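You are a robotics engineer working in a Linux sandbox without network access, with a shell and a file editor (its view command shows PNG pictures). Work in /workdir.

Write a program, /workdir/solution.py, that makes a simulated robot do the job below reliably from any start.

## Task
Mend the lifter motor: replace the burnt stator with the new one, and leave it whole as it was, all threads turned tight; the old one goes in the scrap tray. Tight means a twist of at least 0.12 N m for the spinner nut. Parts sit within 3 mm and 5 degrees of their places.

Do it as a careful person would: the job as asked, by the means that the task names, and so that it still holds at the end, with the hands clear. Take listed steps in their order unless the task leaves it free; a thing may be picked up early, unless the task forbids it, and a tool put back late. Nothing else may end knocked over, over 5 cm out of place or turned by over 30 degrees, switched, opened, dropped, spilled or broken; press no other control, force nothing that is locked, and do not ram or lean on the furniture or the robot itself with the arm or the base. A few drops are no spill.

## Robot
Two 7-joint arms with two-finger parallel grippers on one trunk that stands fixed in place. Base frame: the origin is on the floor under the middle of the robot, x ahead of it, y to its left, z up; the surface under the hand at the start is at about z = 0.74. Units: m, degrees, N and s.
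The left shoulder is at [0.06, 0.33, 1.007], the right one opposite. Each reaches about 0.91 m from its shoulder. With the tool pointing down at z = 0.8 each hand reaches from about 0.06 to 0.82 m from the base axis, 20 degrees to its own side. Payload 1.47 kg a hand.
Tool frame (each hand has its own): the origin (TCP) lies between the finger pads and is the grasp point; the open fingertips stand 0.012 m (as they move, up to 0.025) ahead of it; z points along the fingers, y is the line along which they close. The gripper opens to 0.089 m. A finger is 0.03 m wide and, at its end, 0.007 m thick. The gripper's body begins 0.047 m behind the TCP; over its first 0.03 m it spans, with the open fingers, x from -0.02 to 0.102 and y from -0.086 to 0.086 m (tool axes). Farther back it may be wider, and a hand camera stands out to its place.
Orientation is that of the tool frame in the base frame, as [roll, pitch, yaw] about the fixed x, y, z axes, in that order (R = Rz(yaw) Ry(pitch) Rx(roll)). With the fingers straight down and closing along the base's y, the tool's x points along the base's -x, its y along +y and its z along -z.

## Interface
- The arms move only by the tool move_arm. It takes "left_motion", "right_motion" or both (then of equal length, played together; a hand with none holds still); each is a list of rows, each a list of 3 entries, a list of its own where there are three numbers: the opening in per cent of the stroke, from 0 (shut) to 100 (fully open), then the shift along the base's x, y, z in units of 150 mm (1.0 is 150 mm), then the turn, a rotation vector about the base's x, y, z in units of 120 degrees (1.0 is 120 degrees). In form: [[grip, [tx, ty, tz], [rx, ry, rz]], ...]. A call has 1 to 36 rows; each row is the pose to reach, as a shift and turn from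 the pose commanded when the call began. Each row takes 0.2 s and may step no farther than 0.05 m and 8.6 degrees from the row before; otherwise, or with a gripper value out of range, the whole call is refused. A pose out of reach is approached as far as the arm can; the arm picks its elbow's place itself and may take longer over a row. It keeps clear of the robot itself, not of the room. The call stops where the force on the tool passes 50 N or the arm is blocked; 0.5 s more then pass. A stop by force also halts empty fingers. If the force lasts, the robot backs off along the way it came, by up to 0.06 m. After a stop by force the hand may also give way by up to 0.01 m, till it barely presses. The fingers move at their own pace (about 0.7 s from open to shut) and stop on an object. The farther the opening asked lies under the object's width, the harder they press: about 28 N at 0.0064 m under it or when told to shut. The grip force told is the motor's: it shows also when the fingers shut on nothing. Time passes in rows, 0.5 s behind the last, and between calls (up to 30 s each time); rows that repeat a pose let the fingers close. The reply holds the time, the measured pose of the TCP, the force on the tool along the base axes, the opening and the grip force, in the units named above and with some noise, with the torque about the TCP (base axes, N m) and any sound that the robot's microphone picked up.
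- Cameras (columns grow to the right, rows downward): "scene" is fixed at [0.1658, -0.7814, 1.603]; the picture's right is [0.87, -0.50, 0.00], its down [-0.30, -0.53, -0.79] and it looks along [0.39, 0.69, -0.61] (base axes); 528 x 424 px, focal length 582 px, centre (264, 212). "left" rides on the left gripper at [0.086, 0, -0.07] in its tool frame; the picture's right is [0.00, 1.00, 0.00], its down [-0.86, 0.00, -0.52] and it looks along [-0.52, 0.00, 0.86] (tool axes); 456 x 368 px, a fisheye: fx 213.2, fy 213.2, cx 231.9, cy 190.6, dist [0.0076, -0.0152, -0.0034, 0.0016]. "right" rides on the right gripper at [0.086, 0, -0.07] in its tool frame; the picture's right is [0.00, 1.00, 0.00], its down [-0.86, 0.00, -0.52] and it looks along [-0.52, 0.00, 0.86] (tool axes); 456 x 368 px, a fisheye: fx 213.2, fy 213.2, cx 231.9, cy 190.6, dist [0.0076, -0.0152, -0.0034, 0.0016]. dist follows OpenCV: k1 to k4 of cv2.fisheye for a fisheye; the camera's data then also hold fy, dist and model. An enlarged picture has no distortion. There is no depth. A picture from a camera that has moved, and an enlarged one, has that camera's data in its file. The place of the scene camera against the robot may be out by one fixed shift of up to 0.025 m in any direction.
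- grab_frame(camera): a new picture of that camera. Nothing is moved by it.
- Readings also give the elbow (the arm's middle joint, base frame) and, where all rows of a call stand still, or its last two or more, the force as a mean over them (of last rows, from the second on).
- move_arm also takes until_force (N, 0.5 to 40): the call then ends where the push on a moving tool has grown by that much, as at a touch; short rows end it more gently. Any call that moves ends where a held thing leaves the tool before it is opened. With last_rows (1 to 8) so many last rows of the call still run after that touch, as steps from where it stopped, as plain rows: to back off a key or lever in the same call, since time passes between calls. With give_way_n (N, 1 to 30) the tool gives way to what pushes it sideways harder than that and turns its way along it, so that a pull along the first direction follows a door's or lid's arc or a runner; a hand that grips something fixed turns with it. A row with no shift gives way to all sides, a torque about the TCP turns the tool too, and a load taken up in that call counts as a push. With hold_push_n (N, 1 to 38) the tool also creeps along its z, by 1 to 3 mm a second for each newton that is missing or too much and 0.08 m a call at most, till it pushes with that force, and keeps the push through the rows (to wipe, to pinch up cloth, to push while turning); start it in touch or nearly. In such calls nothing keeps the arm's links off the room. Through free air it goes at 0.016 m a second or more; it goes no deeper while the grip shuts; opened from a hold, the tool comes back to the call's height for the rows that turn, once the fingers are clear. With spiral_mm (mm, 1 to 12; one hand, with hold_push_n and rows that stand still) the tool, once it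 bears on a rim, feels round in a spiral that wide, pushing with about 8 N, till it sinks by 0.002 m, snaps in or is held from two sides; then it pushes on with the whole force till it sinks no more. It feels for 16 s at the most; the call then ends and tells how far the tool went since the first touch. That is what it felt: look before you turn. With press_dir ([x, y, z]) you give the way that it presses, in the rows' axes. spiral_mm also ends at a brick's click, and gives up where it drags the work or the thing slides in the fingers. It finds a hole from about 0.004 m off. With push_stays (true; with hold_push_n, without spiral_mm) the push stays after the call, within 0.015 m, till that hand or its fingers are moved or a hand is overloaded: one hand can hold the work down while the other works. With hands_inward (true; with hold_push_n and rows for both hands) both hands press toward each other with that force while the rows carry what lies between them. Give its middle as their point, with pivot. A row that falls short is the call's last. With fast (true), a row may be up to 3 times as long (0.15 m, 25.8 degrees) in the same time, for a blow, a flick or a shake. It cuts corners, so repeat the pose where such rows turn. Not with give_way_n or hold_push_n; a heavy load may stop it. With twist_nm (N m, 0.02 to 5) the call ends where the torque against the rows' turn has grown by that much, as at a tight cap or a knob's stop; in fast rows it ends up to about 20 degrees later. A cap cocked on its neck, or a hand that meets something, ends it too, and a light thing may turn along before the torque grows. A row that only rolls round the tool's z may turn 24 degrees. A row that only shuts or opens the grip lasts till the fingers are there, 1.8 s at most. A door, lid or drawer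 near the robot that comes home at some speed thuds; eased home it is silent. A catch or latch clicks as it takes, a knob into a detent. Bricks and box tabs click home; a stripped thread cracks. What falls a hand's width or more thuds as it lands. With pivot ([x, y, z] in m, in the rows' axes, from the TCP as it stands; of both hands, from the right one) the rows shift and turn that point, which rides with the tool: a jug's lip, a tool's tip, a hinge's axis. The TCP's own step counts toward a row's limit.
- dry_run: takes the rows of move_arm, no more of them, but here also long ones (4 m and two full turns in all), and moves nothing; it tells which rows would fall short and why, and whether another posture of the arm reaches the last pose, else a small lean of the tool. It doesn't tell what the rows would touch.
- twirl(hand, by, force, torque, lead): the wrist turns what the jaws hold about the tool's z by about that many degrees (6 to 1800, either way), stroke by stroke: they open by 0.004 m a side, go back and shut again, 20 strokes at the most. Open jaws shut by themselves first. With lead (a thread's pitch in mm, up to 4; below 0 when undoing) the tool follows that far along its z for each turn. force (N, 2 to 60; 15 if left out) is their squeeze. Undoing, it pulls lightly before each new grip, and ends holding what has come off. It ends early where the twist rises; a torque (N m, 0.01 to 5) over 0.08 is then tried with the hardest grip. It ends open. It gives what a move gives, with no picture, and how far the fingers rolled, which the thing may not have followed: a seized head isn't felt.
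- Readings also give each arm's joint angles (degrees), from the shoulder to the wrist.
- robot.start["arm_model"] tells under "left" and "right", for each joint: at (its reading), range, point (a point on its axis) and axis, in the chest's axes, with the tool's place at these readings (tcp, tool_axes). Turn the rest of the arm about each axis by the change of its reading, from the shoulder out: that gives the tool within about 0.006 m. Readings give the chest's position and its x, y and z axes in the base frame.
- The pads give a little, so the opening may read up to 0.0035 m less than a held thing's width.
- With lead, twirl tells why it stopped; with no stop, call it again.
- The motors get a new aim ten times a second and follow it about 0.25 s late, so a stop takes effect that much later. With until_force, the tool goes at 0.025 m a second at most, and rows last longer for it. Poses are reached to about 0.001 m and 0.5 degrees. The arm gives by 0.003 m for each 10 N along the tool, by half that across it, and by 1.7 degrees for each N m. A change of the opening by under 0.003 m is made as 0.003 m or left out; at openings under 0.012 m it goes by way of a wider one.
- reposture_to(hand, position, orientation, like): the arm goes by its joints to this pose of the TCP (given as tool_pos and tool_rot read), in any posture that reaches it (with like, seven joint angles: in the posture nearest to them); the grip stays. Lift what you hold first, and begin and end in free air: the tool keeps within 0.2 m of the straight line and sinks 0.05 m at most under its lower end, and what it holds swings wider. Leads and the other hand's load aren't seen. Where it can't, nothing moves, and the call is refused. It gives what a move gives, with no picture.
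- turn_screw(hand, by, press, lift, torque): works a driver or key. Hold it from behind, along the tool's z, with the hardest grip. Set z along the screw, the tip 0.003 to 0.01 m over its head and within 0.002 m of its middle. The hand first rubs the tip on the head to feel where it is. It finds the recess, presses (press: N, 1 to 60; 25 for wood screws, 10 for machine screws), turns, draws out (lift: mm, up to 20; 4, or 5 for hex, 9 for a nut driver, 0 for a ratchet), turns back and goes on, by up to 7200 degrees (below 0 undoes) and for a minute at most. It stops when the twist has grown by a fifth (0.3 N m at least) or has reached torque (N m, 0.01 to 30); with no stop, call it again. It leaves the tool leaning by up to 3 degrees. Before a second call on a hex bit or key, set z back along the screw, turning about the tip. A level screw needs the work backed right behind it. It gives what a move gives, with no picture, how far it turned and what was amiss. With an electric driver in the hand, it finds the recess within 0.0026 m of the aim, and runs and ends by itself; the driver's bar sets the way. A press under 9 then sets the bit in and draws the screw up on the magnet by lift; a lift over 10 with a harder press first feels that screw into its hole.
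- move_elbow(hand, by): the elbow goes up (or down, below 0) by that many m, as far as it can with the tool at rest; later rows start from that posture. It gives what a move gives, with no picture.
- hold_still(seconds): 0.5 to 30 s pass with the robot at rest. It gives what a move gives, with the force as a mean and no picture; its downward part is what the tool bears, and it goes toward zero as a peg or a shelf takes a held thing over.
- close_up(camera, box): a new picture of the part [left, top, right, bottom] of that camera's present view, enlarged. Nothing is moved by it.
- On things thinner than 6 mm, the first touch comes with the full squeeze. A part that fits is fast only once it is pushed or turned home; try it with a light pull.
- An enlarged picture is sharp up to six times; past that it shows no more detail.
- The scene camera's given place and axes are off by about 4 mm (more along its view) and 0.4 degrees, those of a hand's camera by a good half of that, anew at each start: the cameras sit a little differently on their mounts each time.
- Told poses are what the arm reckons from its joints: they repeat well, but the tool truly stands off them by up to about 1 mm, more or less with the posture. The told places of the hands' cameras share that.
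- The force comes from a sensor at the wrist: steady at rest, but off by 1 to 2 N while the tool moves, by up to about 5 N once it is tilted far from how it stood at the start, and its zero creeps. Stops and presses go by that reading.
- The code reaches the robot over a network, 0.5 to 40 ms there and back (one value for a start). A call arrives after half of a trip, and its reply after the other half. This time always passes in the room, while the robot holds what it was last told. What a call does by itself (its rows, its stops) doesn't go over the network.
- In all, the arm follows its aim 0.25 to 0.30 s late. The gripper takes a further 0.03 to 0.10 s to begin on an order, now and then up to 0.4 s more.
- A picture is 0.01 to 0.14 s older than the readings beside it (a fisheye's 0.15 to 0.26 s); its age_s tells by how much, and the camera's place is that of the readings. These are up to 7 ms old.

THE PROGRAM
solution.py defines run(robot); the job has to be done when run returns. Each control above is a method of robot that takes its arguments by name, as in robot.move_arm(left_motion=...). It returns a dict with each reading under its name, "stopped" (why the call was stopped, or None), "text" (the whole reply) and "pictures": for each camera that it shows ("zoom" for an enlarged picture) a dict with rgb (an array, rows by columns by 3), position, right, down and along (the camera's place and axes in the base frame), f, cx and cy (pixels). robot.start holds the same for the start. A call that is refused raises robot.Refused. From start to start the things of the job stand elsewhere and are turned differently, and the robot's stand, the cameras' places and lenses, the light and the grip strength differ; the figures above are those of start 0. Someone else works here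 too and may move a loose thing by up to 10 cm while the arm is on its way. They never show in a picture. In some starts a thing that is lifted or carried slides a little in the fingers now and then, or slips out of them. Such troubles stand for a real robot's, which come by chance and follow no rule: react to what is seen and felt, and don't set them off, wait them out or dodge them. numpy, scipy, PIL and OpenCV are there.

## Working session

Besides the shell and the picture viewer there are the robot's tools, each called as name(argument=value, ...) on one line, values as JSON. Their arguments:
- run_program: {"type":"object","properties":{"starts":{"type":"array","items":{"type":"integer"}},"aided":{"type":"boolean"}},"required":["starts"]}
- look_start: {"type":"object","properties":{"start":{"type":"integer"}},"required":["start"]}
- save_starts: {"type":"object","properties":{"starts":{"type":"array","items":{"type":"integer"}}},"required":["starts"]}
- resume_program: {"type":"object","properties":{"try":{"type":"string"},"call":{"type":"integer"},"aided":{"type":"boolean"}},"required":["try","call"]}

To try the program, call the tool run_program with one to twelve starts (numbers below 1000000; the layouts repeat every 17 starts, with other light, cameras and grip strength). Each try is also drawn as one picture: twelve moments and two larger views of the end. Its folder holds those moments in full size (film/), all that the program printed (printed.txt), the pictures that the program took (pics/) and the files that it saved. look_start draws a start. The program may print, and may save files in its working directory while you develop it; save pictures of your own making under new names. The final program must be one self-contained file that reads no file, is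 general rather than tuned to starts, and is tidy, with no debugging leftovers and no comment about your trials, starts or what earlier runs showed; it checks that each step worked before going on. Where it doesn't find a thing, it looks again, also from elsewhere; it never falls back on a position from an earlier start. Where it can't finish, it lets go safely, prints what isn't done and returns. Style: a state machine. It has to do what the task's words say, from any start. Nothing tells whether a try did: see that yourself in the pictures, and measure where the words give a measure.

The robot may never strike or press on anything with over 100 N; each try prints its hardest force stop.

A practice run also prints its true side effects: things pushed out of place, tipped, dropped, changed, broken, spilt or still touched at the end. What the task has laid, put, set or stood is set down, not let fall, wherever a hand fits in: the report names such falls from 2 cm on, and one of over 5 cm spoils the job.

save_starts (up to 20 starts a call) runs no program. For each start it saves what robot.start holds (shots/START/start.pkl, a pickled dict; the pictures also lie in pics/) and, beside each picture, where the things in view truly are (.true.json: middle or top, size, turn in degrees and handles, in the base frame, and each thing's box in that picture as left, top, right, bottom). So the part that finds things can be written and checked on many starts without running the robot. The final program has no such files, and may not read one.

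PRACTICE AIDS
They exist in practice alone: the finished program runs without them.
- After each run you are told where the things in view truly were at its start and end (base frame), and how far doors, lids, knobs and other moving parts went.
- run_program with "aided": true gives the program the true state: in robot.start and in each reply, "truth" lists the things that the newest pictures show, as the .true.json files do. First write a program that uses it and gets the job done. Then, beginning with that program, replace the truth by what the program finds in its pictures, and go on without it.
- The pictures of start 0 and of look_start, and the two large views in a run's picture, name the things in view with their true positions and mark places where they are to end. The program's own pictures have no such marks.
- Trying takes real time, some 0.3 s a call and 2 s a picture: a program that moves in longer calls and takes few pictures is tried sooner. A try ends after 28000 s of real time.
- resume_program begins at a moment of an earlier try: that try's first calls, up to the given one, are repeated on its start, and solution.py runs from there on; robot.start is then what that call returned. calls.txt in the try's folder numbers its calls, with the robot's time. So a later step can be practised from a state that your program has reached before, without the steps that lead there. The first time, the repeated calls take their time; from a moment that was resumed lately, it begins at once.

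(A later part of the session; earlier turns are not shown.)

```bash
cd /workdir && wc -l sol/* && cat sol/c_parts.py && cat sol/g_job.py
```

```text
  131 sol/a_geo.py
  263 sol/b_vis.py
  145 sol/c_parts.py
  223 sol/d_arm.py
  333 sol/e_bench.py
  437 sol/f_work.py
  358 sol/g_job.py
 1890 total

# ----------------------------------------------------------------------------- the things

def rings(*profile):
    return [ring(radius, height) for radius, height in profile]


def rounded_box(length, width, corner, height):
    """Points round a rectangle with rounded corners."""
    outward = ring(1.0, 0.0, 72)
    return corner * outward + np.sign(outward) * [length - corner, width - corner, 0] + height * UP


def box_rim(length, width, height, tint):
    """The straight stretches of a level rectangle's edge, given its half sizes."""
    edges = []
    for out, along, reach, span in ((X, Y, length, width - 7), (Y, X, width, length - 7)):
        for sign in (-1, 1):
            middle = sign * reach * out + height * UP
            edges.append(line(middle - span * along, middle + span * along, sign * out, tint, 24))
    return edges


def finger_outline(gap):
    """The edges of both fingers that a hand's camera sees, in the tool's frame."""
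    edges = []
    for sign in (-1, 1):
        corner, mirror = np.array([0, sign * gap / 2, fingertip(gap)]) / MM, np.array([1, sign, 1])
        for start, end, outward in (((16, 7.2, -5), (16, 7.2, -17), Y),
                                    ((15.4, 3, -1.35), (15.4, 6, -1.35), X),
                                    ((9, 0, -1.4), (-9, 0, -1.4), -Y),
                                    ((-14.2, 0, -6), (-14.2, 0, -14), -Y)):
            edges.append(line(corner + mirror * start, corner + mirror * end, mirror * outward, -LIGHT))
    return Outline(edges)


NUT_OUTLINE = Outline([rim(10.05, 11.65, ANY, NEAR, count=60)],
                      rings((9.95, 0.3), (9.95, 11.85), (9.4, 14), (8.67, 17), (6.96, 20),
                            (4.6, 22.5), (1.5, 24.5)))
WASHER_OUTLINE = Outline([rim(4.4, 6, ANY, count=30), rim(10.6, 6, LIGHT, NEAR)],
                         rings((10.9, 0.1), (10.9, 5.6)), RED)
HUB_OUTLINE = Outline([rim(3.3, 10, -LIGHT, count=30), rim(8.92, 9.6, ANY, count=60),
                       rim(8.9, 0, -BLUE, NEAR)])
BELL_OUTLINE = Outline(
    [rim(3.71, 17.8, -BLUE, count=16, centre=14.05 * toward(60.0 * k + 30)) for k in range(6)]
    + [rim(9.04, 21.3, -BLUE, FAR), rim(2, 46, ANY, count=16), rim(3, 44.7, ANY, FAR, count=24)],
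    rings((21.06, 0), (21.06, 16.1), (19.5, 17.8)), BLUE)
POST_OUTLINE = Outline([rim(6.06, 14.5, LIGHT, NEAR), rim(4.83, 17, LIGHT, FAR),
                        rim(3.55, 17, ANY, NEAR), rim(21.07, -0.6, ANY, FAR, count=80)])
STATOR_HULL = rings((17.5, 1.8), (17.45, 12.2))
NEW_OUTLINE = Outline([rim(6.3, 14, ANY), rim(9, 13.4, STEEL, count=60),
                       rim(16, 12.3, -STEEL, count=80), rim(17.35, 12.2, ANY, NEAR, count=60)],
                      STATOR_HULL, ANY)
BURNT_OUTLINE = Outline([rim(6.3, 14, ANY), rim(9, 13.4, LIGHT), rim(16, 12.3, DARK)], STATOR_HULL, DARK)
TRAY_OUTLINE = Outline(box_rim(42, 32, 23.5, -LIGHT) + box_rim(44.9, 34.9, 23.5, RED),
                       [rounded_box(44.9, 34.9, 7, 23.5), rounded_box(43, 33, 7, 1)], RED)
BOARD_OUTLINE = Outline(box_rim(128, 208, -24, BLUE))

NUT_PROFILE = MM * np.array([(9.9, 0), (9.9, 12), (7, 20), (2, 25)])
WASHER_PROFILE = MM * np.array([(11, 0), (11, 6)])
HUB_PROFILE = MM * np.array([(9, 0), (9, 10)])
BELL_PROFILE = MM * np.array([(21, 0), (21, 16), (19.5, 18), (9, 21.5), (3, 46)])
STATOR_PROFILE = MM * np.array([(9, 0), (17.3, 1.8), (17.3, 12.2), (9, 14)])
TRAY_PROFILE = MM * np.array([(35, 0), (35, 24)])


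SOOT, COPPER, COBALT = Colour(0, 180, 0.0, 88), Colour(16, 13, 0.38, 999), Colour(212, 18, 0.25, 999)


class Part:
    """A loose thing.

    patch: no patch of its colour is so wide.
    shares: colours, with the least and the most that it shows of each; most have their own all over.
    edge_on: how much of those it shows when it is seen from the side.
    clarity: the support that a fit of its outline is sure to have in a clear view.
    profile: radii and heights of the circles round it.
    seat: its underside over the stator's. depth: the fingertips over its underside in a grip.
    rests: the tilts at which it is found lying; at the last it lies on its side with no prop.
    sway: from a tilt under this it falls upright.
    spins: the turns about its axis from which a fit has to start.
    bevel: the radius of the bevel in its bore, which alone marks its underside.
    """

    def __init__(self, name, outline, colour, patch, profile, length=0.0, seat=None, depth=None,
                 rests=(0,), sway=45, spins=(0,), bevel=None, shares=None, edge_on=1.0, clarity=0.76):
        self.name, self.outline, self.colour, self.patch = name, outline, colour, patch
        self.profile, self.seat, self.depth, self.clarity = profile, seat, depth, clarity
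        self.rests, self.sway, self.spins, self.bevel, self.edge_on = rests, sway, spins, bevel, edge_on
        self.shares = [(colour, 0.4, 1.0)] if shares is None else shares
        self.width, self.height = profile.max(axis=0) * [2, 1]
        self.length = max(length, self.width)
        self.wall = profile[profile[:, 0] == self.width / 2, 1]
        self.waist = min(self.height / 2, 0.0125)

    def middle(self, pose):
        """The middle of its bulk."""
        return pose.raised(self.waist).pos

    def has_colour(self, view, pose):
        """Whether the picture has the part's colours where that pose would put it."""
        border = silhouette(view, pose(np.concatenate(rings(*self.profile))))[0]
        inside = np.linspace(self.middle(pose) + 0 * border, border, 11)[5:10]
        scale = np.interp(abs(pose.axis @ unit(view.eye - pose.pos)), (0, 1), (self.edge_on, 1))
        return all(least <= view.shows(colour, inside).mean() / scale <= most
                   for colour, least, most in self.shares)

    def lowest(self, tilt):
        """The height of its lowest point over its origin."""
        return np.min(self.profile @ [-np.sin(np.radians(tilt)), np.cos(np.radians(tilt))])

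    def stance(self, rot):
        """Its pose when it touches the plane z = 0, with its middle over the origin."""
        pose = Pose((0, 0, 0), rot).raised(-self.waist)
        return pose + (-pose.pos[2] - self.lowest(pose.tilt)) * UP

    def turned(self, pose, rot):
        """A pose, turned about the part's middle."""
        return Pose(self.middle(pose), rot @ pose.rot).raised(-self.waist)

    def at_rest(self, pose):
        """A pose, tilted to the nearest one in which the part can lie."""
        rest = min(self.rests, key=lambda tilt: abs(tilt - pose.tilt))
        return self.turned(pose, turn((rest - pose.tilt) * unit(np.cross(UP, pose.axis))))

    def flipped(self, pose):
        return self.turned(pose, turn(180 * pose.rot[:, 0]))


NUT = Part("spinner nut", NUT_OUTLINE, Colour(41, 9, 0.54, 999), 0.04, NUT_PROFILE,
           seat=0.0415, depth=0.003, rests=(0, 90), sway=26)
WASHER = Part("washer", WASHER_OUTLINE, Colour(3, 10, 0.22, 999), 0.035, WASHER_PROFILE,
              seat=0.035, depth=0.001, rests=(0, 90))
PROPELLER = Part("propeller", HUB_OUTLINE, Colour(21, 7, 0.33, 999), 0.035, HUB_PROFILE, length=0.2,
                 seat=0.025, depth=0.002, shares=[])  # glare bleaches its hub
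BELL = Part("bell", BELL_OUTLINE, COBALT, 0.06, BELL_PROFILE, seat=0.003, depth=0.005,
            rests=(0, 95, 122), sway=44, spins=(0, -20, 20), shares=[(COBALT, 0.2, 1.0)])
BURNT = Part("burnt stator", BURNT_OUTLINE, SOOT, 0.05, STATOR_PROFILE, seat=0.0, depth=0.003,
             rests=(0, 90), shares=[(SOOT, 0.3, 1.0), (COPPER, 0.0, 0.33)], clarity=0.7)
NEW = Part("new stator", NEW_OUTLINE, COPPER, 0.014, STATOR_PROFILE, seat=0.0, depth=0.003,
           rests=(0, 90), bevel=7.3, shares=[(COPPER, 0.27, 1.05), (SOOT, 0.0, 1.3)], edge_on=0.2)
TRAY = Part("scrap tray", TRAY_OUTLINE, Colour(3, 10, 0.35, 999), 0.11, TRAY_PROFILE, length=0.09,
            spins=range(0, 180, 15), clarity=0.5)
OLD_BUILD = [BURNT, BELL, PROPELLER, WASHER, NUT]
NEW_BUILD = [NEW, BELL, PROPELLER, WASHER, NUT]

# ----------------------------------------------------------------------------- the job

class State(Enum):
    SURVEY = "find the motor"
    REVIEW = "look the board over"
    SEARCH = "find the {}"
    RIGHT = "stand the {} up"
    MOVE = "move the {} to a free place"
    SHOVE = "push the {} into the open"
    UNSCREW = "unscrew the {}"
    LIFT_OFF = "lift off the {}"
    PULL_OFF = "pull off the {}"
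    SCRAP = "lay the {} in the scrap tray"
    FIT = "fit the {}"
    ALIGN = "turn the {} as it was"
    SNAP = "snap the {} home"
    TIGHTEN = "tighten the {}"
    INSPECT = "inspect the work"
    DONE = "done"


ATTEMPTS = 8
BELL_TOP = 0.0178
THREAD_PITCH = 0.001
THREAD_LENGTH = 0.006
TIGHTENING_TORQUE = 0.2
YAW_TOLERANCE = 2.5
NUDGES = MM * np.array([(0, 0, 0), (1.2, 0, 0), (-1.2, 0, 0), (0, 1.2, 0), (0, -1.2, 0),
                        (2.4, 0, 0), (-2.4, 0, 0)])


class Job(Worker):
    """The state machine. What is known of the bench decides which state comes next."""

    def __init__(self, robot):
        super().__init__(robot)
        self.done = set()
        self.attempts = Counter()
        self.propeller_yaw = None
        self.handlers = {
            State.SURVEY: self.survey, State.REVIEW: self.review, State.SEARCH: self.find,
            State.RIGHT: self.relocate, State.MOVE: self.relocate, State.SHOVE: self.shove,
            State.UNSCREW: self.unscrew, State.LIFT_OFF: self.lift_off, State.PULL_OFF: self.pull_off,
            State.SCRAP: self.scrap, State.FIT: self.fit, State.ALIGN: self.align,
            State.SNAP: self.snap, State.TIGHTEN: self.tighten, State.INSPECT: self.inspect}

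    def old_yaw(self, part):
        """How a part, or the one that it replaces, was turned on the motor."""
        return self.propeller_yaw if part is PROPELLER else self.bench.yaws[BURNT if part is NEW else part]

    def skew(self, part):
        """How far the new stator's teeth, or the propeller's blades, are turned from how they were."""
        return wrap(self.bench.yaws[part] - self.old_yaw(part), 30 if part is NEW else 180)

    def step(self):
        """The step of the repair that is due, and the part that it is about."""
        mounted = self.bench.mounted
        if BURNT in mounted[:-1]:
            return {NUT: State.UNSCREW, BELL: State.PULL_OFF}.get(mounted[-1], State.LIFT_OFF), mounted[-1]
        if State.SCRAP not in self.done:
            return State.SCRAP, BURNT
        if BELL in mounted and State.SNAP not in self.done:
            return State.SNAP, BELL
        for part, fastener in (NEW, BELL), (PROPELLER, NUT):
            if part in mounted and fastener not in mounted and abs(self.skew(part)) > YAW_TOLERANCE:
                if self.attempts[State.ALIGN, part] < ATTEMPTS / 2:
                    return State.ALIGN if part is mounted[-1] else State.LIFT_OFF, mounted[-1]
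        for part in (WASHER, NUT) if BELL in mounted else ():
            if self.bench.under_blades(part, self.arms):
                return (State.LIFT_OFF, mounted[-1]) if PROPELLER in mounted else (State.MOVE, part)
        if len(mounted) < len(NEW_BUILD):
            return State.FIT, NEW_BUILD[len(mounted)]
        return next((state for state in (State.TIGHTEN, State.INSPECT) if state not in self.done), State.DONE), NUT

    def due(self):
        """The next state: the step that is due, or what has to be put right before it."""
        bench = self.bench
        if State.SURVEY not in self.done:
            return State.SURVEY, BELL
        state, part = self.step()
        if state is not State.DONE and State.REVIEW not in self.done:
            return State.REVIEW, part
        for other, pose in bench.loose.items():
            if pose.pos[2] > bench.motor.pos[2] + 0.01:  # it has come to lie on the motor
                state, part = State.MOVE, other
        for needed in (part, TRAY) if state is State.SCRAP else (part,):
            if not bench.knows(needed):
                return State.SEARCH, needed
        if part in bench.loose:
            if bench.pick_up(part, self.arms):
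                return State.RIGHT if bench.loose[part].tilt > FALLEN else state, part
            if not (part is BURNT and bench.in_tray(part)):
                blocker = bench.blocker(part, self.arms)
                return (State.MOVE, blocker) if blocker else (State.SHOVE, part)
        return state, part

    def run(self):
        state, part = self.due()
        while state is not State.DONE and self.attempts[state, part] < ATTEMPTS:
            self.attempts[state, part] += state is not State.REVIEW
            self.done.discard(State.REVIEW)
            try:
                self.handlers[state](part)
            except Trouble as trouble:
                print(f"Setback while trying to {state.value.format(part.name)}: {trouble}.")
                self.recover()
            self.relax()
            state, part = self.due()
        for arm in self.arms:
            with suppress(Trouble):
                self.travel(arm, arm.home)
        if state is State.DONE:
            print("The motor is mended, and the burnt stator lies in the scrap tray.")
        else:
            print(f"Not done: could not {state.value.format(part.name)}, nor do what follows.")

    def recover(self):
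        """Free the hands: lift them clear, and lay down what is still held."""
        with suppress(Trouble):
            if self.hold:
                self.check_hold()
        for arm in sorted(self.arms, key=lambda arm: arm is self.helper):
            with suppress(Trouble):
                if not (self.hold and self.hold.arm is arm) and arm.opening < arm.gap - 3 * MM:
                    arm.grip(arm.gap + FINGER_PLAY)
                arm.move(self.above(arm.aim))
        self.helper = None
        for lay_down in (self.park, self.park, self.park, self.let_down):
            self.relax()
            with suppress(Trouble):
                if self.hold:
                    lay_down()

    def relax(self):
        for arm in self.arms:
            with suppress(Trouble):
                if arm.cramped:
                    arm.relax()

    # --- the states

    def survey(self, _):
        for arm in self.arms:
            self.calibrate(arm)
        self.find_motor()
        for arm in sorted(self.arms, key=lambda arm: arm is self.nearest(self.bench.motor.pos)):
            self.balance_colours(arm)
        self.bench.yaws[PROPELLER] = 90.0
        self.measure_turn(PROPELLER)
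        self.propeller_yaw = self.bench.yaws[PROPELLER]
        self.done.add(State.SURVEY)

    def review(self, _):
        """Search for all that has been moved, or has not been seen since it was lost."""
        self.done.add(State.REVIEW)
        wanted = NEW_BUILD + [TRAY] + ([] if State.SCRAP in self.done else [BURNT])
        for part in self.strays() + [part for part in wanted if not self.bench.knows(part)]:
            with suppress(Trouble):
                self.find(part)

    def relocate(self, part):
        self.take(part, self.bench.pick_up(part, self.arms))
        self.park()

    def shove(self, part):
        """Stroke a part into the open, and have it searched for again."""
        stroke = self.bench.way_out(part, self.arms)
        self.bench.forget(part)
        if stroke is None:
            raise Trouble("no hand has room to push it")
        arm, start, shift = stroke
        arm.opening = 0.0
        self.travel(arm, start + 0.03 * UP)
        self.lower(arm, start + 0.006 * UP)
        arm.feel(start + -0.0025 * UP, 3, step=MM)
        arm.feel(arm.aim + shift, 6, step=2.5 * MM)
        arm.move(arm.aim + 0.003 * (UP - unit(shift)))
        arm.move(self.above(arm.aim))

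    def unscrew(self, nut):
        """Twirling with lead pulls at the nut, which can lift the boom: that is for the last turn."""
        for _ in range(6):
            plan = self.choose(nut, self.arms, CENTRED)
            self.reach(nut, plan)
            arm, turns = plan.arm, (THREAD_LENGTH - self.bench.slackness) / THREAD_PITCH
            if turns > 1.3:
                arm.twirl(by=-360 * min(turns - 0.5, 3), force=30, torque=0.6)
                continue
            if turns < 0.3:  # a nut that merely sits on its thread clings to it, so it is run on first
                arm.twirl(by=540, force=30, lead=THREAD_PITCH / MM)
            reply = arm.twirl(by=-900, force=30, lead=-THREAD_PITCH / MM)
            if "come off" in (reply["stopped"] or ""):
                hold = self.grasp(nut, plan)
                if not self.snagged(arm, nut):
                    self.lift(hold)
                    return self.park()
                arm.grip(nut.width + FINGER_PLAY)
        raise Trouble("it does not come off its thread")

    def lift_off(self, part):
        self.take(part, self.choose(part, self.arms, ANY_STYLE))
        self.park()

    def pull_off(self, bell):
        """The bell is snapped on and the boom lies loose, so the other hand holds the boom down."""
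        bench = self.bench
        helper = self.nearest(bench.motor(Y))
        puller = next(arm for arm in self.arms if arm is not helper)
        rot = turn(-30 * bench.motor.rot[:, 0]) @ tool_rot(bench.board().yaw)
        press = Pose((0, 0.072, -0.002), bench.motor.rot.T @ rot).raised(-fingertip(0.0))
        helper.opening = STROKE
        self.travel(helper, bench.motor @ press)
        self.measure_motor(helper)
        helper.grip(0.0)
        helper.move(self.above(bench.motor @ press))
        self.lower(helper, bench.motor @ press + 0.008 * UP)
        if not helper.feel(bench.motor @ press + -0.006 * UP, 4):
            raise Trouble("the boom is not felt")
        helper.play([helper.aim + -0.009 * UP])
        self.helper = helper
        plan = self.choose(bell, [puller], [Style(lean=45)])
        self.reach(bell, plan)
        hold = self.grasp(bell, plan)
        puller.feel(puller.aim + 0.014 * UP, 35, step=0.8 * MM)
        self.lift(hold)
        self.helper = None
        helper.move(helper.aim + 0.06 * (UP + 0.6 * bench.motor.rot[:, 1]))
        self.park()

    def scrap(self, stator):
        bench = self.bench
        plan = bench.plan(stator, self.arms, ANY_STYLE, bench.loose[TRAY].raised(TRAY_FLOOR))
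        if plan is None and bench.in_tray(stator):
            bench.forget(stator)
            return self.done.add(State.SCRAP)
        if plan is None:
            return self.relocate(stator)
        self.take(stator, plan)
        self.stand_back(bench.loose[TRAY].raised(TRAY_FLOOR) @ Pose((0, 0, 0), turn(plan.turn * UP)), 0.05, 0.0)
        floor = self.measure(plan.arm, TRAY).raised(TRAY_FLOOR)
        cost, target = bench.best_turn(self.hold, floor)
        if not np.isfinite(cost):
            raise Trouble("the hand has no room in the tray")
        self.set_down(target)
        bench.forget(stator)
        self.done.add(State.SCRAP)

    def fit(self, part):
        bench = self.bench
        bench.yaws[part] = self.old_yaw(part)
        bench.slackness = THREAD_LENGTH
        period = {NUT: 15, NEW: 30}.get(part, 360)
        plan = bench.plan(part, self.arms, CENTRED if part is NUT else ANY_STYLE, bench.seat(part), period)
        if plan is None:
            return self.relocate(part)
        self.take(part, plan)
        arm = plan.arm
        bench.yaws[part] += plan.turn
        self.stand_back(bench.seat(part), 0.02, 0.04)
        self.measure_motor(arm)
        self.slide_on()
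        if part is NUT:
            arm.twirl(by=720, force=30, lead=THREAD_PITCH / MM)
        self.release()
        bench.mounted.append(part)
        arm.move(self.above(arm.aim))
        self.measure_seat(arm, part)
        if part not in bench.mounted:
            raise Trouble("it is not seen on its seat")
        if part in (NEW, PROPELLER, WASHER):
            self.measure_turn(PROPELLER if part is WASHER else part)  # the washer can turn the blades

    def slide_on(self):
        """Lower the held part over the post or shaft, feeling round if it lands on the top."""
        arm, part = self.hold[:2]
        seat = self.bench.seat(part)
        entry = self.bench.top() - seat.pos[2] + 0.003
        arm.move(self.above(self.tool_for(seat)))
        for nudge in NUDGES @ turn(heading_of(arm.aim.rot) * UP).T:
            if not self.measure_hold() or part is NUT and not self.can_twirl():
                raise Trouble("it sits badly in the fingers")
            arm.move(self.tool_for(seat) + nudge + entry * UP)
            arm.feel(self.tool_for(seat) + nudge + -0.012 * UP, 7, step=1.2 * MM)
            self.check_hold()
            if self.is_down(seat) or self.measure_hold() and self.is_down(seat):
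                return
            arm.move(Pose([*arm.aim.pos[:2], self.tool_for(seat).pos[2] + entry], arm.aim.rot))
        raise Trouble("it does not slide on")

    def can_twirl(self):
        """Whether the held part is straight in the fingers, and they reach down to its wall."""
        _, part, pose, _ = self.hold
        return pose.tilt > 176 and pose.pos[2] - fingertip(part.width) < part.wall.max() - 0.004

    def is_down(self, seat):
        return self.hold.arm.pose.pos[2] - self.tool_for(seat).pos[2] < 0.004

    def align(self, part):
        """Turn a part where it sits."""
        skew, plan = self.skew(part), self.choose(part, self.arms, ANY_STYLE)
        self.reach(part, plan)
        self.grasp(part, plan)
        self.bench.yaws[part] -= skew
        plan.arm.move(self.bench.seat(part) @ plan.grip)
        plan.arm.grip(part.width + FINGER_PLAY)
        self.measure_turn(part)

    def measure_turn(self, part):
        """Measure how a part is turned on the motor, always from the same place."""
        self.measure(self.approach_motor(), part)

    def snap(self, bell):
        """The bell would slip in a grip, so the fingertips push on it, astride its collar."""
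        bench = self.bench
        arm = self.nearest(bench.motor.pos)
        arm.opening = 0.023
        push = Pose(BELL_TOP * UP, tool_rot(arm.outward(bench.motor.pos))).raised(-fingertip(arm.opening))
        self.travel(arm, push + bench.seat(bell).pos + 0.04 * UP)
        push += self.measure(arm, bell).pos
        arm.move(push + 0.035 * UP)
        if not arm.feel(push + -0.012 * UP, 4, step=2.5 * MM) or arm.pose.pos[2] > push.pos[2] + 0.005:
            raise Trouble("the fingertips do not come down on it")
        for force in (26, 36):
            arm.press(force)
            if "snap" in self.rig.heard.rpartition("pop")[2]:
                return self.done.add(State.SNAP)
        raise Trouble("no snap is heard")

    def tighten(self, nut):
        for _ in range(5):
            plan = self.choose(nut, self.arms, CENTRED)
            self.reach(nut, plan)
            reply = plan.arm.twirl(by=1080, force=30, lead=THREAD_PITCH / MM, torque=TIGHTENING_TORQUE)
            if "torque asked for" in (reply["stopped"] or ""):
                return self.done.add(State.TIGHTEN)
        raise Trouble("the twist does not rise")

    def inspect(self, nut):
        """See that the tight nut is down on the washer, and that the tray holds the burnt stator."""
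        bench = self.bench
        self.measure(self.approach_motor(), nut)
        if bench.slackness > THREAD_LENGTH / 2:
            self.done.remove(State.TIGHTEN)
            self.unscrew(nut)
            raise Trouble("the nut stuck fast above its seat")
        tray = bench.loose.get(TRAY)
        if tray:
            floor = itertools.product(np.linspace(-0.04, 0.04, 21), np.linspace(-0.03, 0.03, 15), [0.01])
            view = self.hover(tray.pos, 0.13).look(tray.pos, 0.12)
            if view.shows(SOOT, tray(list(floor))[None]).mean() < 0.08:
                self.done.remove(State.SCRAP)
                raise Trouble("the burnt stator is not in the tray")
        self.done.add(State.INSPECT)


def run(robot):
    Job(robot).run()
```

```bash
cd /workdir && cat sol/e_bench.py
```

```text
# ----------------------------------------------------------------------------- planning

# A way to grip: the fingers' lean, how far the part sits off their middle, and the share of
# its wall that they leave out.
Style = namedtuple("Style", "lean offset rise", defaults=[0, 0.0, 0.0])
# grip: the tool in the part's frame. turn: what is added to the target's yaw.
# stance: how the part is to touch the board when it is laid down.
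Plan = namedtuple("Plan", "cost arm grip turn stance", defaults=[0.0, Pose((0, 0, 0))])

BOARD_TOP, POST_TOP = -0.024, 0.017  # over the stator's seat
BOARD_HALF, BOARD_THICKNESS = np.array([0.13, 0.21]), 0.014
STUDS = ((-0.085, 0.0), (-0.082, 0.062), (0.088, 0.087))  # they stand on the board, about the seat
TRAY_FLOOR = 0.004
FALLEN, INVERTED = 45, 150  # tilts
FINGER_PLAY = 0.010
HEADINGS = np.arange(0.0, 360.0, 15.0)
CENTRED = [Style()]
ANY_STYLE = ([Style(lean) for lean in (0, 15, 30, 45)]
             + [Style(0, offset) for offset in (-0.009, 0.009, -0.012, 0.012)]
             + [Style(lean, offset, 0.5) for lean in (0, 15) for offset in (0.0, -0.012, 0.012)])
LEANS, OFFSETS = np.arange(-30.0, 61.0, 10.0), MM * np.arange(-15, 16, 3)


def shape(part, pose):
    """The blocks that a part fills."""
    if part is TRAY:
        return ([block(pose, (x, 0, part.height), 0, 0.033, 0.002) for x in (-0.0435, 0.0435)]
                + [block(pose, (0, y, part.height), 0.043, 0, 0.002) for y in (-0.0335, 0.0335)])
    if part is PROPELLER:
        return [block(pose, (0, 0, part.height), 0.09, 0, 0.011)]
    rise = np.sin(np.radians(pose.tilt)) * UP
    return [Block(Pose(pose.raised(height).pos + radius * rise), 0, 0, radius)
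            for radius, height in part.profile]


def grip_on(part, heading, style=Style()):
    """The tool in the frame of a part that it holds by the sides."""
    drift = style.lean / 45 * (0.027 if part is WASHER else 0.012)  # toward the fingers' low corner
    anchor = np.array([max(style.offset - drift, -0.012), 0.0, fingertip(part.width)])
    wall = part.wall.max() - part.depth
    rise = np.clip((FINGER_HALF_WIDTH + anchor[0]) * np.sin(np.radians(style.lean)),
                   style.rise * wall, wall - 1.5 * MM)
    rot = tool_rot(heading, style.lean)
    return Pose((part.depth + rise) * UP - rot @ anchor, rot)


def clasp(part, rot, leans, offset):
    """A grip on a fallen part that leaves the fingers off the floor at each of these leans.

    rot: the part's axes in the tool's frame. Tells the tool in the part's frame, and the share
    of the part's wall that lies between the pads.
    """
    tip = fingertip(part.width)
    middles = offset * X + (tip + MM * np.arange(-12, 2))[:, None] * UP
    origins = middles - part.wall.mean() * rot[:, 2]
    wall = origins[:, None] + np.linspace(*part.wall, 12)[:, None] * rot[:, 2]
    cover = np.mean((np.abs(wall[..., 0]) < FINGER_HALF_WIDTH - MM) & (wall[..., 2] < tip - 2 * MM), axis=1)
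    for lean in leans:
        up = tool_rot(0, lean)[2]
        floor = origins @ up + part.lowest(angle_between(rot[:, 2], up))
        cover *= tip * up[2] - FINGER_HALF_WIDTH * abs(up[0]) > floor + MM
    best = np.argmax(cover - 10 * norm(middles - (tip - 0.008) * UP))
    return Pose(origins[best], rot).inverse(), cover[best]


class Bench:
    """What is known of the things on the table, and where a hand has room among them."""

    def __init__(self):
        self.motor = None  # the stator's seat; its y runs along the boom
        self.mounted = list(OLD_BUILD)
        self.loose = {}
        self.slackness = 0.0  # of the nut: how far it stands over its seat
        self.yaws = dict.fromkeys(OLD_BUILD + [NEW], 0.0)
        self.missed = {part: [] for part in self.yaws}  # headings from which a grip has failed

    def board(self):
        """The middle of the board's top; its x points away from the robot."""
        return Pose(self.motor.pos + BOARD_TOP * UP, turn(wrap(self.motor.yaw, 180) * UP))

    def floor(self, point, margin=0.0):
        """The height of the board at a point that is on it by that margin, else of the table."""
        board = self.board()
        beyond = np.any(np.abs(board.inverse()(point)[:2]) > BOARD_HALF - margin)
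        return board.pos[2] - BOARD_THICKNESS * beyond

    def grounded(self, part, pose):
        """A pose, raised or lowered until the part touches the floor."""
        return pose + (self.floor(part.middle(pose)) - pose.pos[2] - part.lowest(pose.tilt)) * UP

    def sunk(self, part, pose):
        """Whether a pose would have a part reach into what it lies on."""
        return pose.pos[2] + part.lowest(pose.tilt) < self.floor(pose.pos, part.width / 2) - 0.002

    def seat(self, part):
        height = part.seat + (self.slackness if part is NUT else 0.0)
        return self.motor @ Pose(height * UP, turn(self.yaws[part] * UP))

    def pose(self, part):
        return self.seat(part) if part in self.mounted else self.loose[part]

    def knows(self, part):
        return part in self.mounted or part in self.loose

    def in_tray(self, part):
        if part not in self.loose or TRAY not in self.loose:
            return False
        middle = self.loose[TRAY].inverse()(part.middle(self.loose[part]))
        return np.all(np.abs(middle) < [TRAY.length / 2, TRAY.width / 2, TRAY.height])

    def forget(self, part):
        self.loose = {other: pose for other, pose in self.loose.items() if other is not part}
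        self.mounted = [other for other in self.mounted if other is not part]

    def boom(self):
        """Blocks for the boom, with the motor's foot at one end and its clamp at the other."""
        motor = self.motor
        return [block(motor, (0, 0, 0), radius=0.022), block(motor, (0, 0, POST_TOP), radius=0.006),
                block(motor, (0, 0, -0.008), 0.021, 0.021), block(motor, (0, 0.06, -0.006), 0, 0.06, 0.009),
                block(motor, (0, 0.13, 0.002), 0.022, 0.022)]

    def things(self, but=None):
        """Blocks for all that stands on the board or beside it."""
        blocks = self.boom() + [block(self.motor, (x, y, -0.008), radius=0.007) for x, y in STUDS]
        for part in self.mounted + list(self.loose):
            if part is not but:
                blocks += shape(part, self.pose(part))
        return blocks

    def lookalikes(self, part):
        """Blocks for the things that have a part's colour."""
        if part is WASHER and TRAY in self.loose:
            return shape(TRAY, self.loose[TRAY])
        return self.boom() if part is BURNT else []

    def in_view(self, part, eye):
        """Whether nothing stands between an eye and a loose part."""
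        ray = np.linspace(self.loose[part].raised(part.height).pos, eye, 30)
        return clearance(ray, self.things(but=part)) > part.width / 2

    def surroundings(self):
        """Blocks for the table, the board and the leaflet that leans behind it."""
        board, give = self.board(), 0.003
        leaflet = board @ Pose((BOARD_HALF[0], 0, -BOARD_THICKNESS), turn(-63.4 * Y))
        return [block(board, (0, 0, -BOARD_THICKNESS - give), 2.0, 2.0),
                block(board, (0, 0, -give), *BOARD_HALF), Block(leaflet, 1.0, 0.3, 0.0)]

    def top(self):
        """The height of the motor as it is now built."""
        return max([self.motor.pos[2] + POST_TOP]
                   + [self.seat(part).pos[2] + part.height for part in self.mounted])

    def above(self, pose):
        """A tool pose, raised to where the fingers and their load pass over everything."""
        level = max(obstacle.top.pos[2] for obstacle in self.things()) + 0.043
        return pose + max(level - pose.pos[2], 0.0) * UP

    def cost(self, arm, tool, skin, blocks):
        """How awkward a tool pose is; infinite if it is out of reach or without room."""
        slack = min(arm.slack(tool), arm.slack(self.above(tool)))
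        roll, lean = abs(arm.roll(tool)), angle_between(tool.axis, -UP)
        if slack < 0.008 or roll > 125 or lean > 66:
            return np.inf
        room = clearance(tool(skin), blocks)
        if room < 0.003:
            return np.inf
        return (0.05 * roll + 0.3 * lean + 100 * abs(tool.rot[2, 1])
                + 300 * max(0.035 - slack, 0.0) + 3000 * max(0.015 - room, 0.0))

    def room(self, part, tool):
        """The clearance of a hand that is open for a part."""
        blocks = self.things(but=part) + self.surroundings()
        return clearance(tool(hand_skin(part.width + FINGER_PLAY)), blocks)

    def aversion(self, part, headings):
        """The cost of coming at a part from a side where that has failed."""
        return 40 * np.sum(np.abs(wrap(np.subtract.outer(headings, self.missed[part]))) < 50, axis=-1)

    def plan(self, part, arms, styles, target=None, period=15):
        """The best way to grip a part, and to bring it to target but for turns by period."""
        skin = hand_skin(part.width + FINGER_PLAY)
        blocks = self.things(but=part) + self.surroundings()
        headings = HEADINGS[::12] if part is PROPELLER else HEADINGS
        turns = wrap(headings - headings[:, None])
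        best = Plan(np.inf, None, None)
        for style, arm in itertools.product(styles, arms):
            unease = 2000 * abs(style.offset) + 120 * style.rise
            if unease > best.cost:
                continue
            grips = [grip_on(part, heading, style) for heading in headings]
            first, last = (np.array([self.cost(arm, pose @ grip, skin, blocks) for grip in grips])
                           for pose in (self.pose(part), target or self.pose(part)))
            first += unease + self.aversion(part, self.pose(part).yaw + headings)
            costs = np.add.outer(first, last) + 0.02 * np.abs(turns) + np.where(turns % period, np.inf, 0)
            way = np.unravel_index(np.argmin(costs), costs.shape)
            if costs[way] < best.cost:
                best = Plan(costs[way], arm, grips[way[0]], turns[way])
        return best if best.arm else None

    def righting(self, part, arms):
        """The best way to grip a fallen part: to stand it up, else on its side, else elsewhere."""
        pose, skin = self.loose[part], hand_skin(part.width + FINGER_PLAY)
        blocks = self.things(but=part) + self.surroundings()
        headings = [way for way in azimuth(pose.axis) + HEADINGS if abs(toward(way + 90) @ pose.axis) < 0.1]
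        turns = []
        for heading, first, last in itertools.product(headings, LEANS, LEANS):
            held = tool_rot(heading, first).T @ pose.rot
            stance = part.stance(tool_rot(heading, last) @ held)
            ranks = (stance.tilt < part.sway, abs(stance.tilt - part.rests[-1]) < 11, first == last)
            if any(ranks):
                unrest = 1000 * ranks.index(True) or 2 * stance.tilt
                turns.append((unrest + self.aversion(part, heading), held, (first, last), stance))
        best = Plan(np.inf, None, None)
        for unrest, held, leans, stance in sorted(turns, key=lambda option: option[0]):
            for offset in OFFSETS if unrest < best.cost else []:
                grip, cover = clasp(part, held, leans, offset)
                for arm in arms if cover > 0.5 else []:
                    cost = unrest + 50 * (1 - cover) + 500 * abs(offset)
                    cost += self.cost(arm, pose @ grip, skin, blocks)
                    best = min(best, Plan(cost, arm, grip, 0.0, stance), key=lambda plan: plan.cost)
        return best if best.arm else None

    def pick_up(self, part, arms):
        """The best way to grip a loose part as it lies."""
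        fallen = self.loose[part].tilt > FALLEN
        return self.righting(part, arms) if fallen else self.plan(part, arms, ANY_STYLE)

    def without(self, part):
        bench = copy(self)
        bench.forget(part)
        return bench

    def blocker(self, part, arms):
        """A neighbour that can be taken away, and then leaves room to grip a part."""
        near = (other for other, pose in self.loose.items()
                if other not in (part, TRAY) and norm(pose.pos - self.loose[part].pos) < other.length / 2 + 0.07)
        return next((other for other in near
                     if self.without(other).pick_up(part, arms) and self.pick_up(other, arms)), None)

    def under_blades(self, part, arms):
        """Whether a loose part can be gripped only while the propeller is off the motor."""
        if part not in self.loose or norm(self.loose[part].pos - self.motor.pos) > 0.2:
            return False
        off, on = self.without(PROPELLER), self.without(PROPELLER)
        on.mounted.append(PROPELLER)
        return not on.pick_up(part, arms) and bool(off.pick_up(part, arms))

    def way_out(self, part, arms):
        """The stroke of the shut fingers that best brings a part into the open: arm, start, shift."""
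        skin, blocks = hand_skin(0.0), self.things(but=part) + self.surroundings()
        strokes = (self.blade_strokes if part is PROPELLER else self.round_strokes)(part, blocks)
        best, least = None, np.inf
        for merit, tips, heading, shift in sorted(strokes, key=lambda stroke: -stroke[0]):
            for arm, lean in itertools.product(arms, (0, 25)) if -merit < least else []:
                lowest = tips + FINGER_HALF_WIDTH * np.sin(np.radians(lean)) * UP
                start = Pose(lowest, tool_rot(heading, lean)).raised(-fingertip(0.0))
                costs = (self.cost(arm, start + share * shift, skin, blocks) - merit for share in (0, 1, 0.3, 0.7))
                costs = list(itertools.takewhile(least.__gt__, costs))
                if len(costs) == 4:
                    best, least = (arm, start, shift), float(max(costs))
        return best

    def skimming(self, point, shift):
        """A point, put at the height where the fingertips pass just over the floor."""
        return np.append(point[:2], max(self.floor(point, -0.02), self.floor(point + shift, -0.02)) + 0.0045)

    def blade_strokes(self, propeller, blocks):
        """Pushes on a blade that swing the hub round: merit, fingertips, heading and shift of each."""
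        body = np.array(list(itertools.product(np.linspace(-0.06, 0.1, 17), (-0.01, 0.01), [0.005])))
        for end, side, stroke in itertools.product((0, 180), (-1, 1), (0.035, 0.05, 0.07)):
            blade = self.loose[propeller].upright() @ Pose((0, 0, 0), turn(end * UP))
            swung = blade @ Pose(-0.09 * X, turn(side * np.degrees(stroke / 0.18) * UP)) @ Pose(0.09 * X)
            room = max(self.room(propeller, swung @ grip_on(propeller, way)) for way in (0, 180))
            merit = 6000 * min(room, 0.015) + 3000 * min(clearance(swung(body), blocks), 0.0) - 200 * stroke
            shift = side * stroke * blade.rot[:, 1]
            for station, way in itertools.product((0.06, 0.075, 0.09), (0, 180)):
                yield merit, self.skimming(blade((station, -side * 0.022, 0)), shift), blade.yaw + way, shift

    def round_strokes(self, part, blocks):
        """Pushes on a round part, and strokes over its top that roll it if it has fallen."""
        pose = self.loose[part]
        body = pose(np.concatenate(rings(*part.profile))[::10])
        middle, top = body.mean(axis=0), body[body[:, 2] > body[:, 2].max() - MM].mean(axis=0)
        for way in azimuth(pose.axis) + HEADINGS:
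            ahead = toward(way)
            rooms = [clearance(body + length * ahead, blocks) for length in (0.008, 0.016, 0.025)]
            if min(rooms) < -MM or self.floor(middle + 0.035 * ahead) != self.floor(middle):
                continue
            merit, back = 6000 * min(rooms[-1], 0.025), np.min((body - middle) @ ahead)
            for swing, aside in itertools.product((0, 90, 180, 270), (0, -1, 1)):
                lead, flank = (0.012, 0.015) if swing % 180 else (0.019, 0.0075)
                off_centre = aside * flank * toward(way + 90)
                tips = self.skimming(middle + (back - lead) * ahead + off_centre, 0.03 * ahead)
                for rise in np.arange(0.0, top[2] - tips[2] - 0.005, 0.009):
                    yield merit - 1000 * rise - 20 * abs(aside), tips + rise * UP, way + swing, 0.03 * ahead
                if FALLEN < pose.tilt < INVERTED and abs(ahead @ pose.axis) < 0.01:
                    tips = top + (0.008 - lead) * ahead + 0.6 * off_centre
                    yield merit - 20 - 20 * abs(aside), tips, way + swing, 2.4 * lead * ahead

    def spots(self, part, fitter):
        """Free places for a part on the board, the best first; fitter is to reach them easily."""
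        blocks = self.things(but=part) + (shape(PROPELLER, self.seat(PROPELLER)) if part in (WASHER, NUT) else [])
        grid = np.array(list(itertools.product(np.arange(-0.12, 0.121, 0.01),
                                               np.arange(-0.2, 0.201, 0.01), [BOARD_TOP])))
        strain = np.maximum(norm((self.motor(grid) - fitter.shoulder)[:, :2]) - 0.68, 0.0)
        reach = np.linspace(-0.5, 0.5, 13) * (part.length - part.width)
        ranked = []
        for yaw in (0.0, 90.0) if part is PROPELLER else (0.0,):
            points = grid[:, None] + reach[:, None] * toward(yaw)
            room = np.min([gaps(self.motor(points), obstacle)[0] for obstacle in blocks]
                          + [np.min(BOARD_HALF - np.abs(points[..., :2]), axis=-1) + 0.01], axis=0)
            room -= part.width / 2
            ease = np.minimum([room[:, 6], room.min(axis=1)], 0.032).mean(axis=0)
            merit = ease - 0.04 * norm(grid[:, :2]) - strain
            ranked += [(merit[k], self.motor @ Pose(grid[k], turn(yaw * UP)))
                       for k in np.flatnonzero(room.min(axis=1) > 0.006)]
        return [spot for _, spot in sorted(ranked, key=lambda pair: -pair[0])]

    def best_turn(self, hold, spot):
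        """The cost and pose of the easiest way to lay a held part on a spot."""
        arm, part, in_hand, stance = hold
        skin = hand_skin(part.width + FINGER_PLAY)
        blocks = self.things(but=part) + self.surroundings()
        options = []
        for heading in HEADINGS[::12] if part is PROPELLER else HEADINGS:
            pose = spot @ Pose((0, 0, 0), turn(heading * UP)) @ stance
            tool = pose @ in_hand.inverse()
            swing = abs(arm.roll(tool) - arm.roll(arm.aim))
            if FALLEN < stance.tilt < INVERTED:  # it is best taken again with its top away from the arm
                swing = 5 * abs(wrap(azimuth(pose.axis) - arm.outward(pose.pos)))
            options.append((self.cost(arm, tool, skin, blocks) + 0.06 * swing, pose))
        return min(options, key=lambda option: option[0])
```

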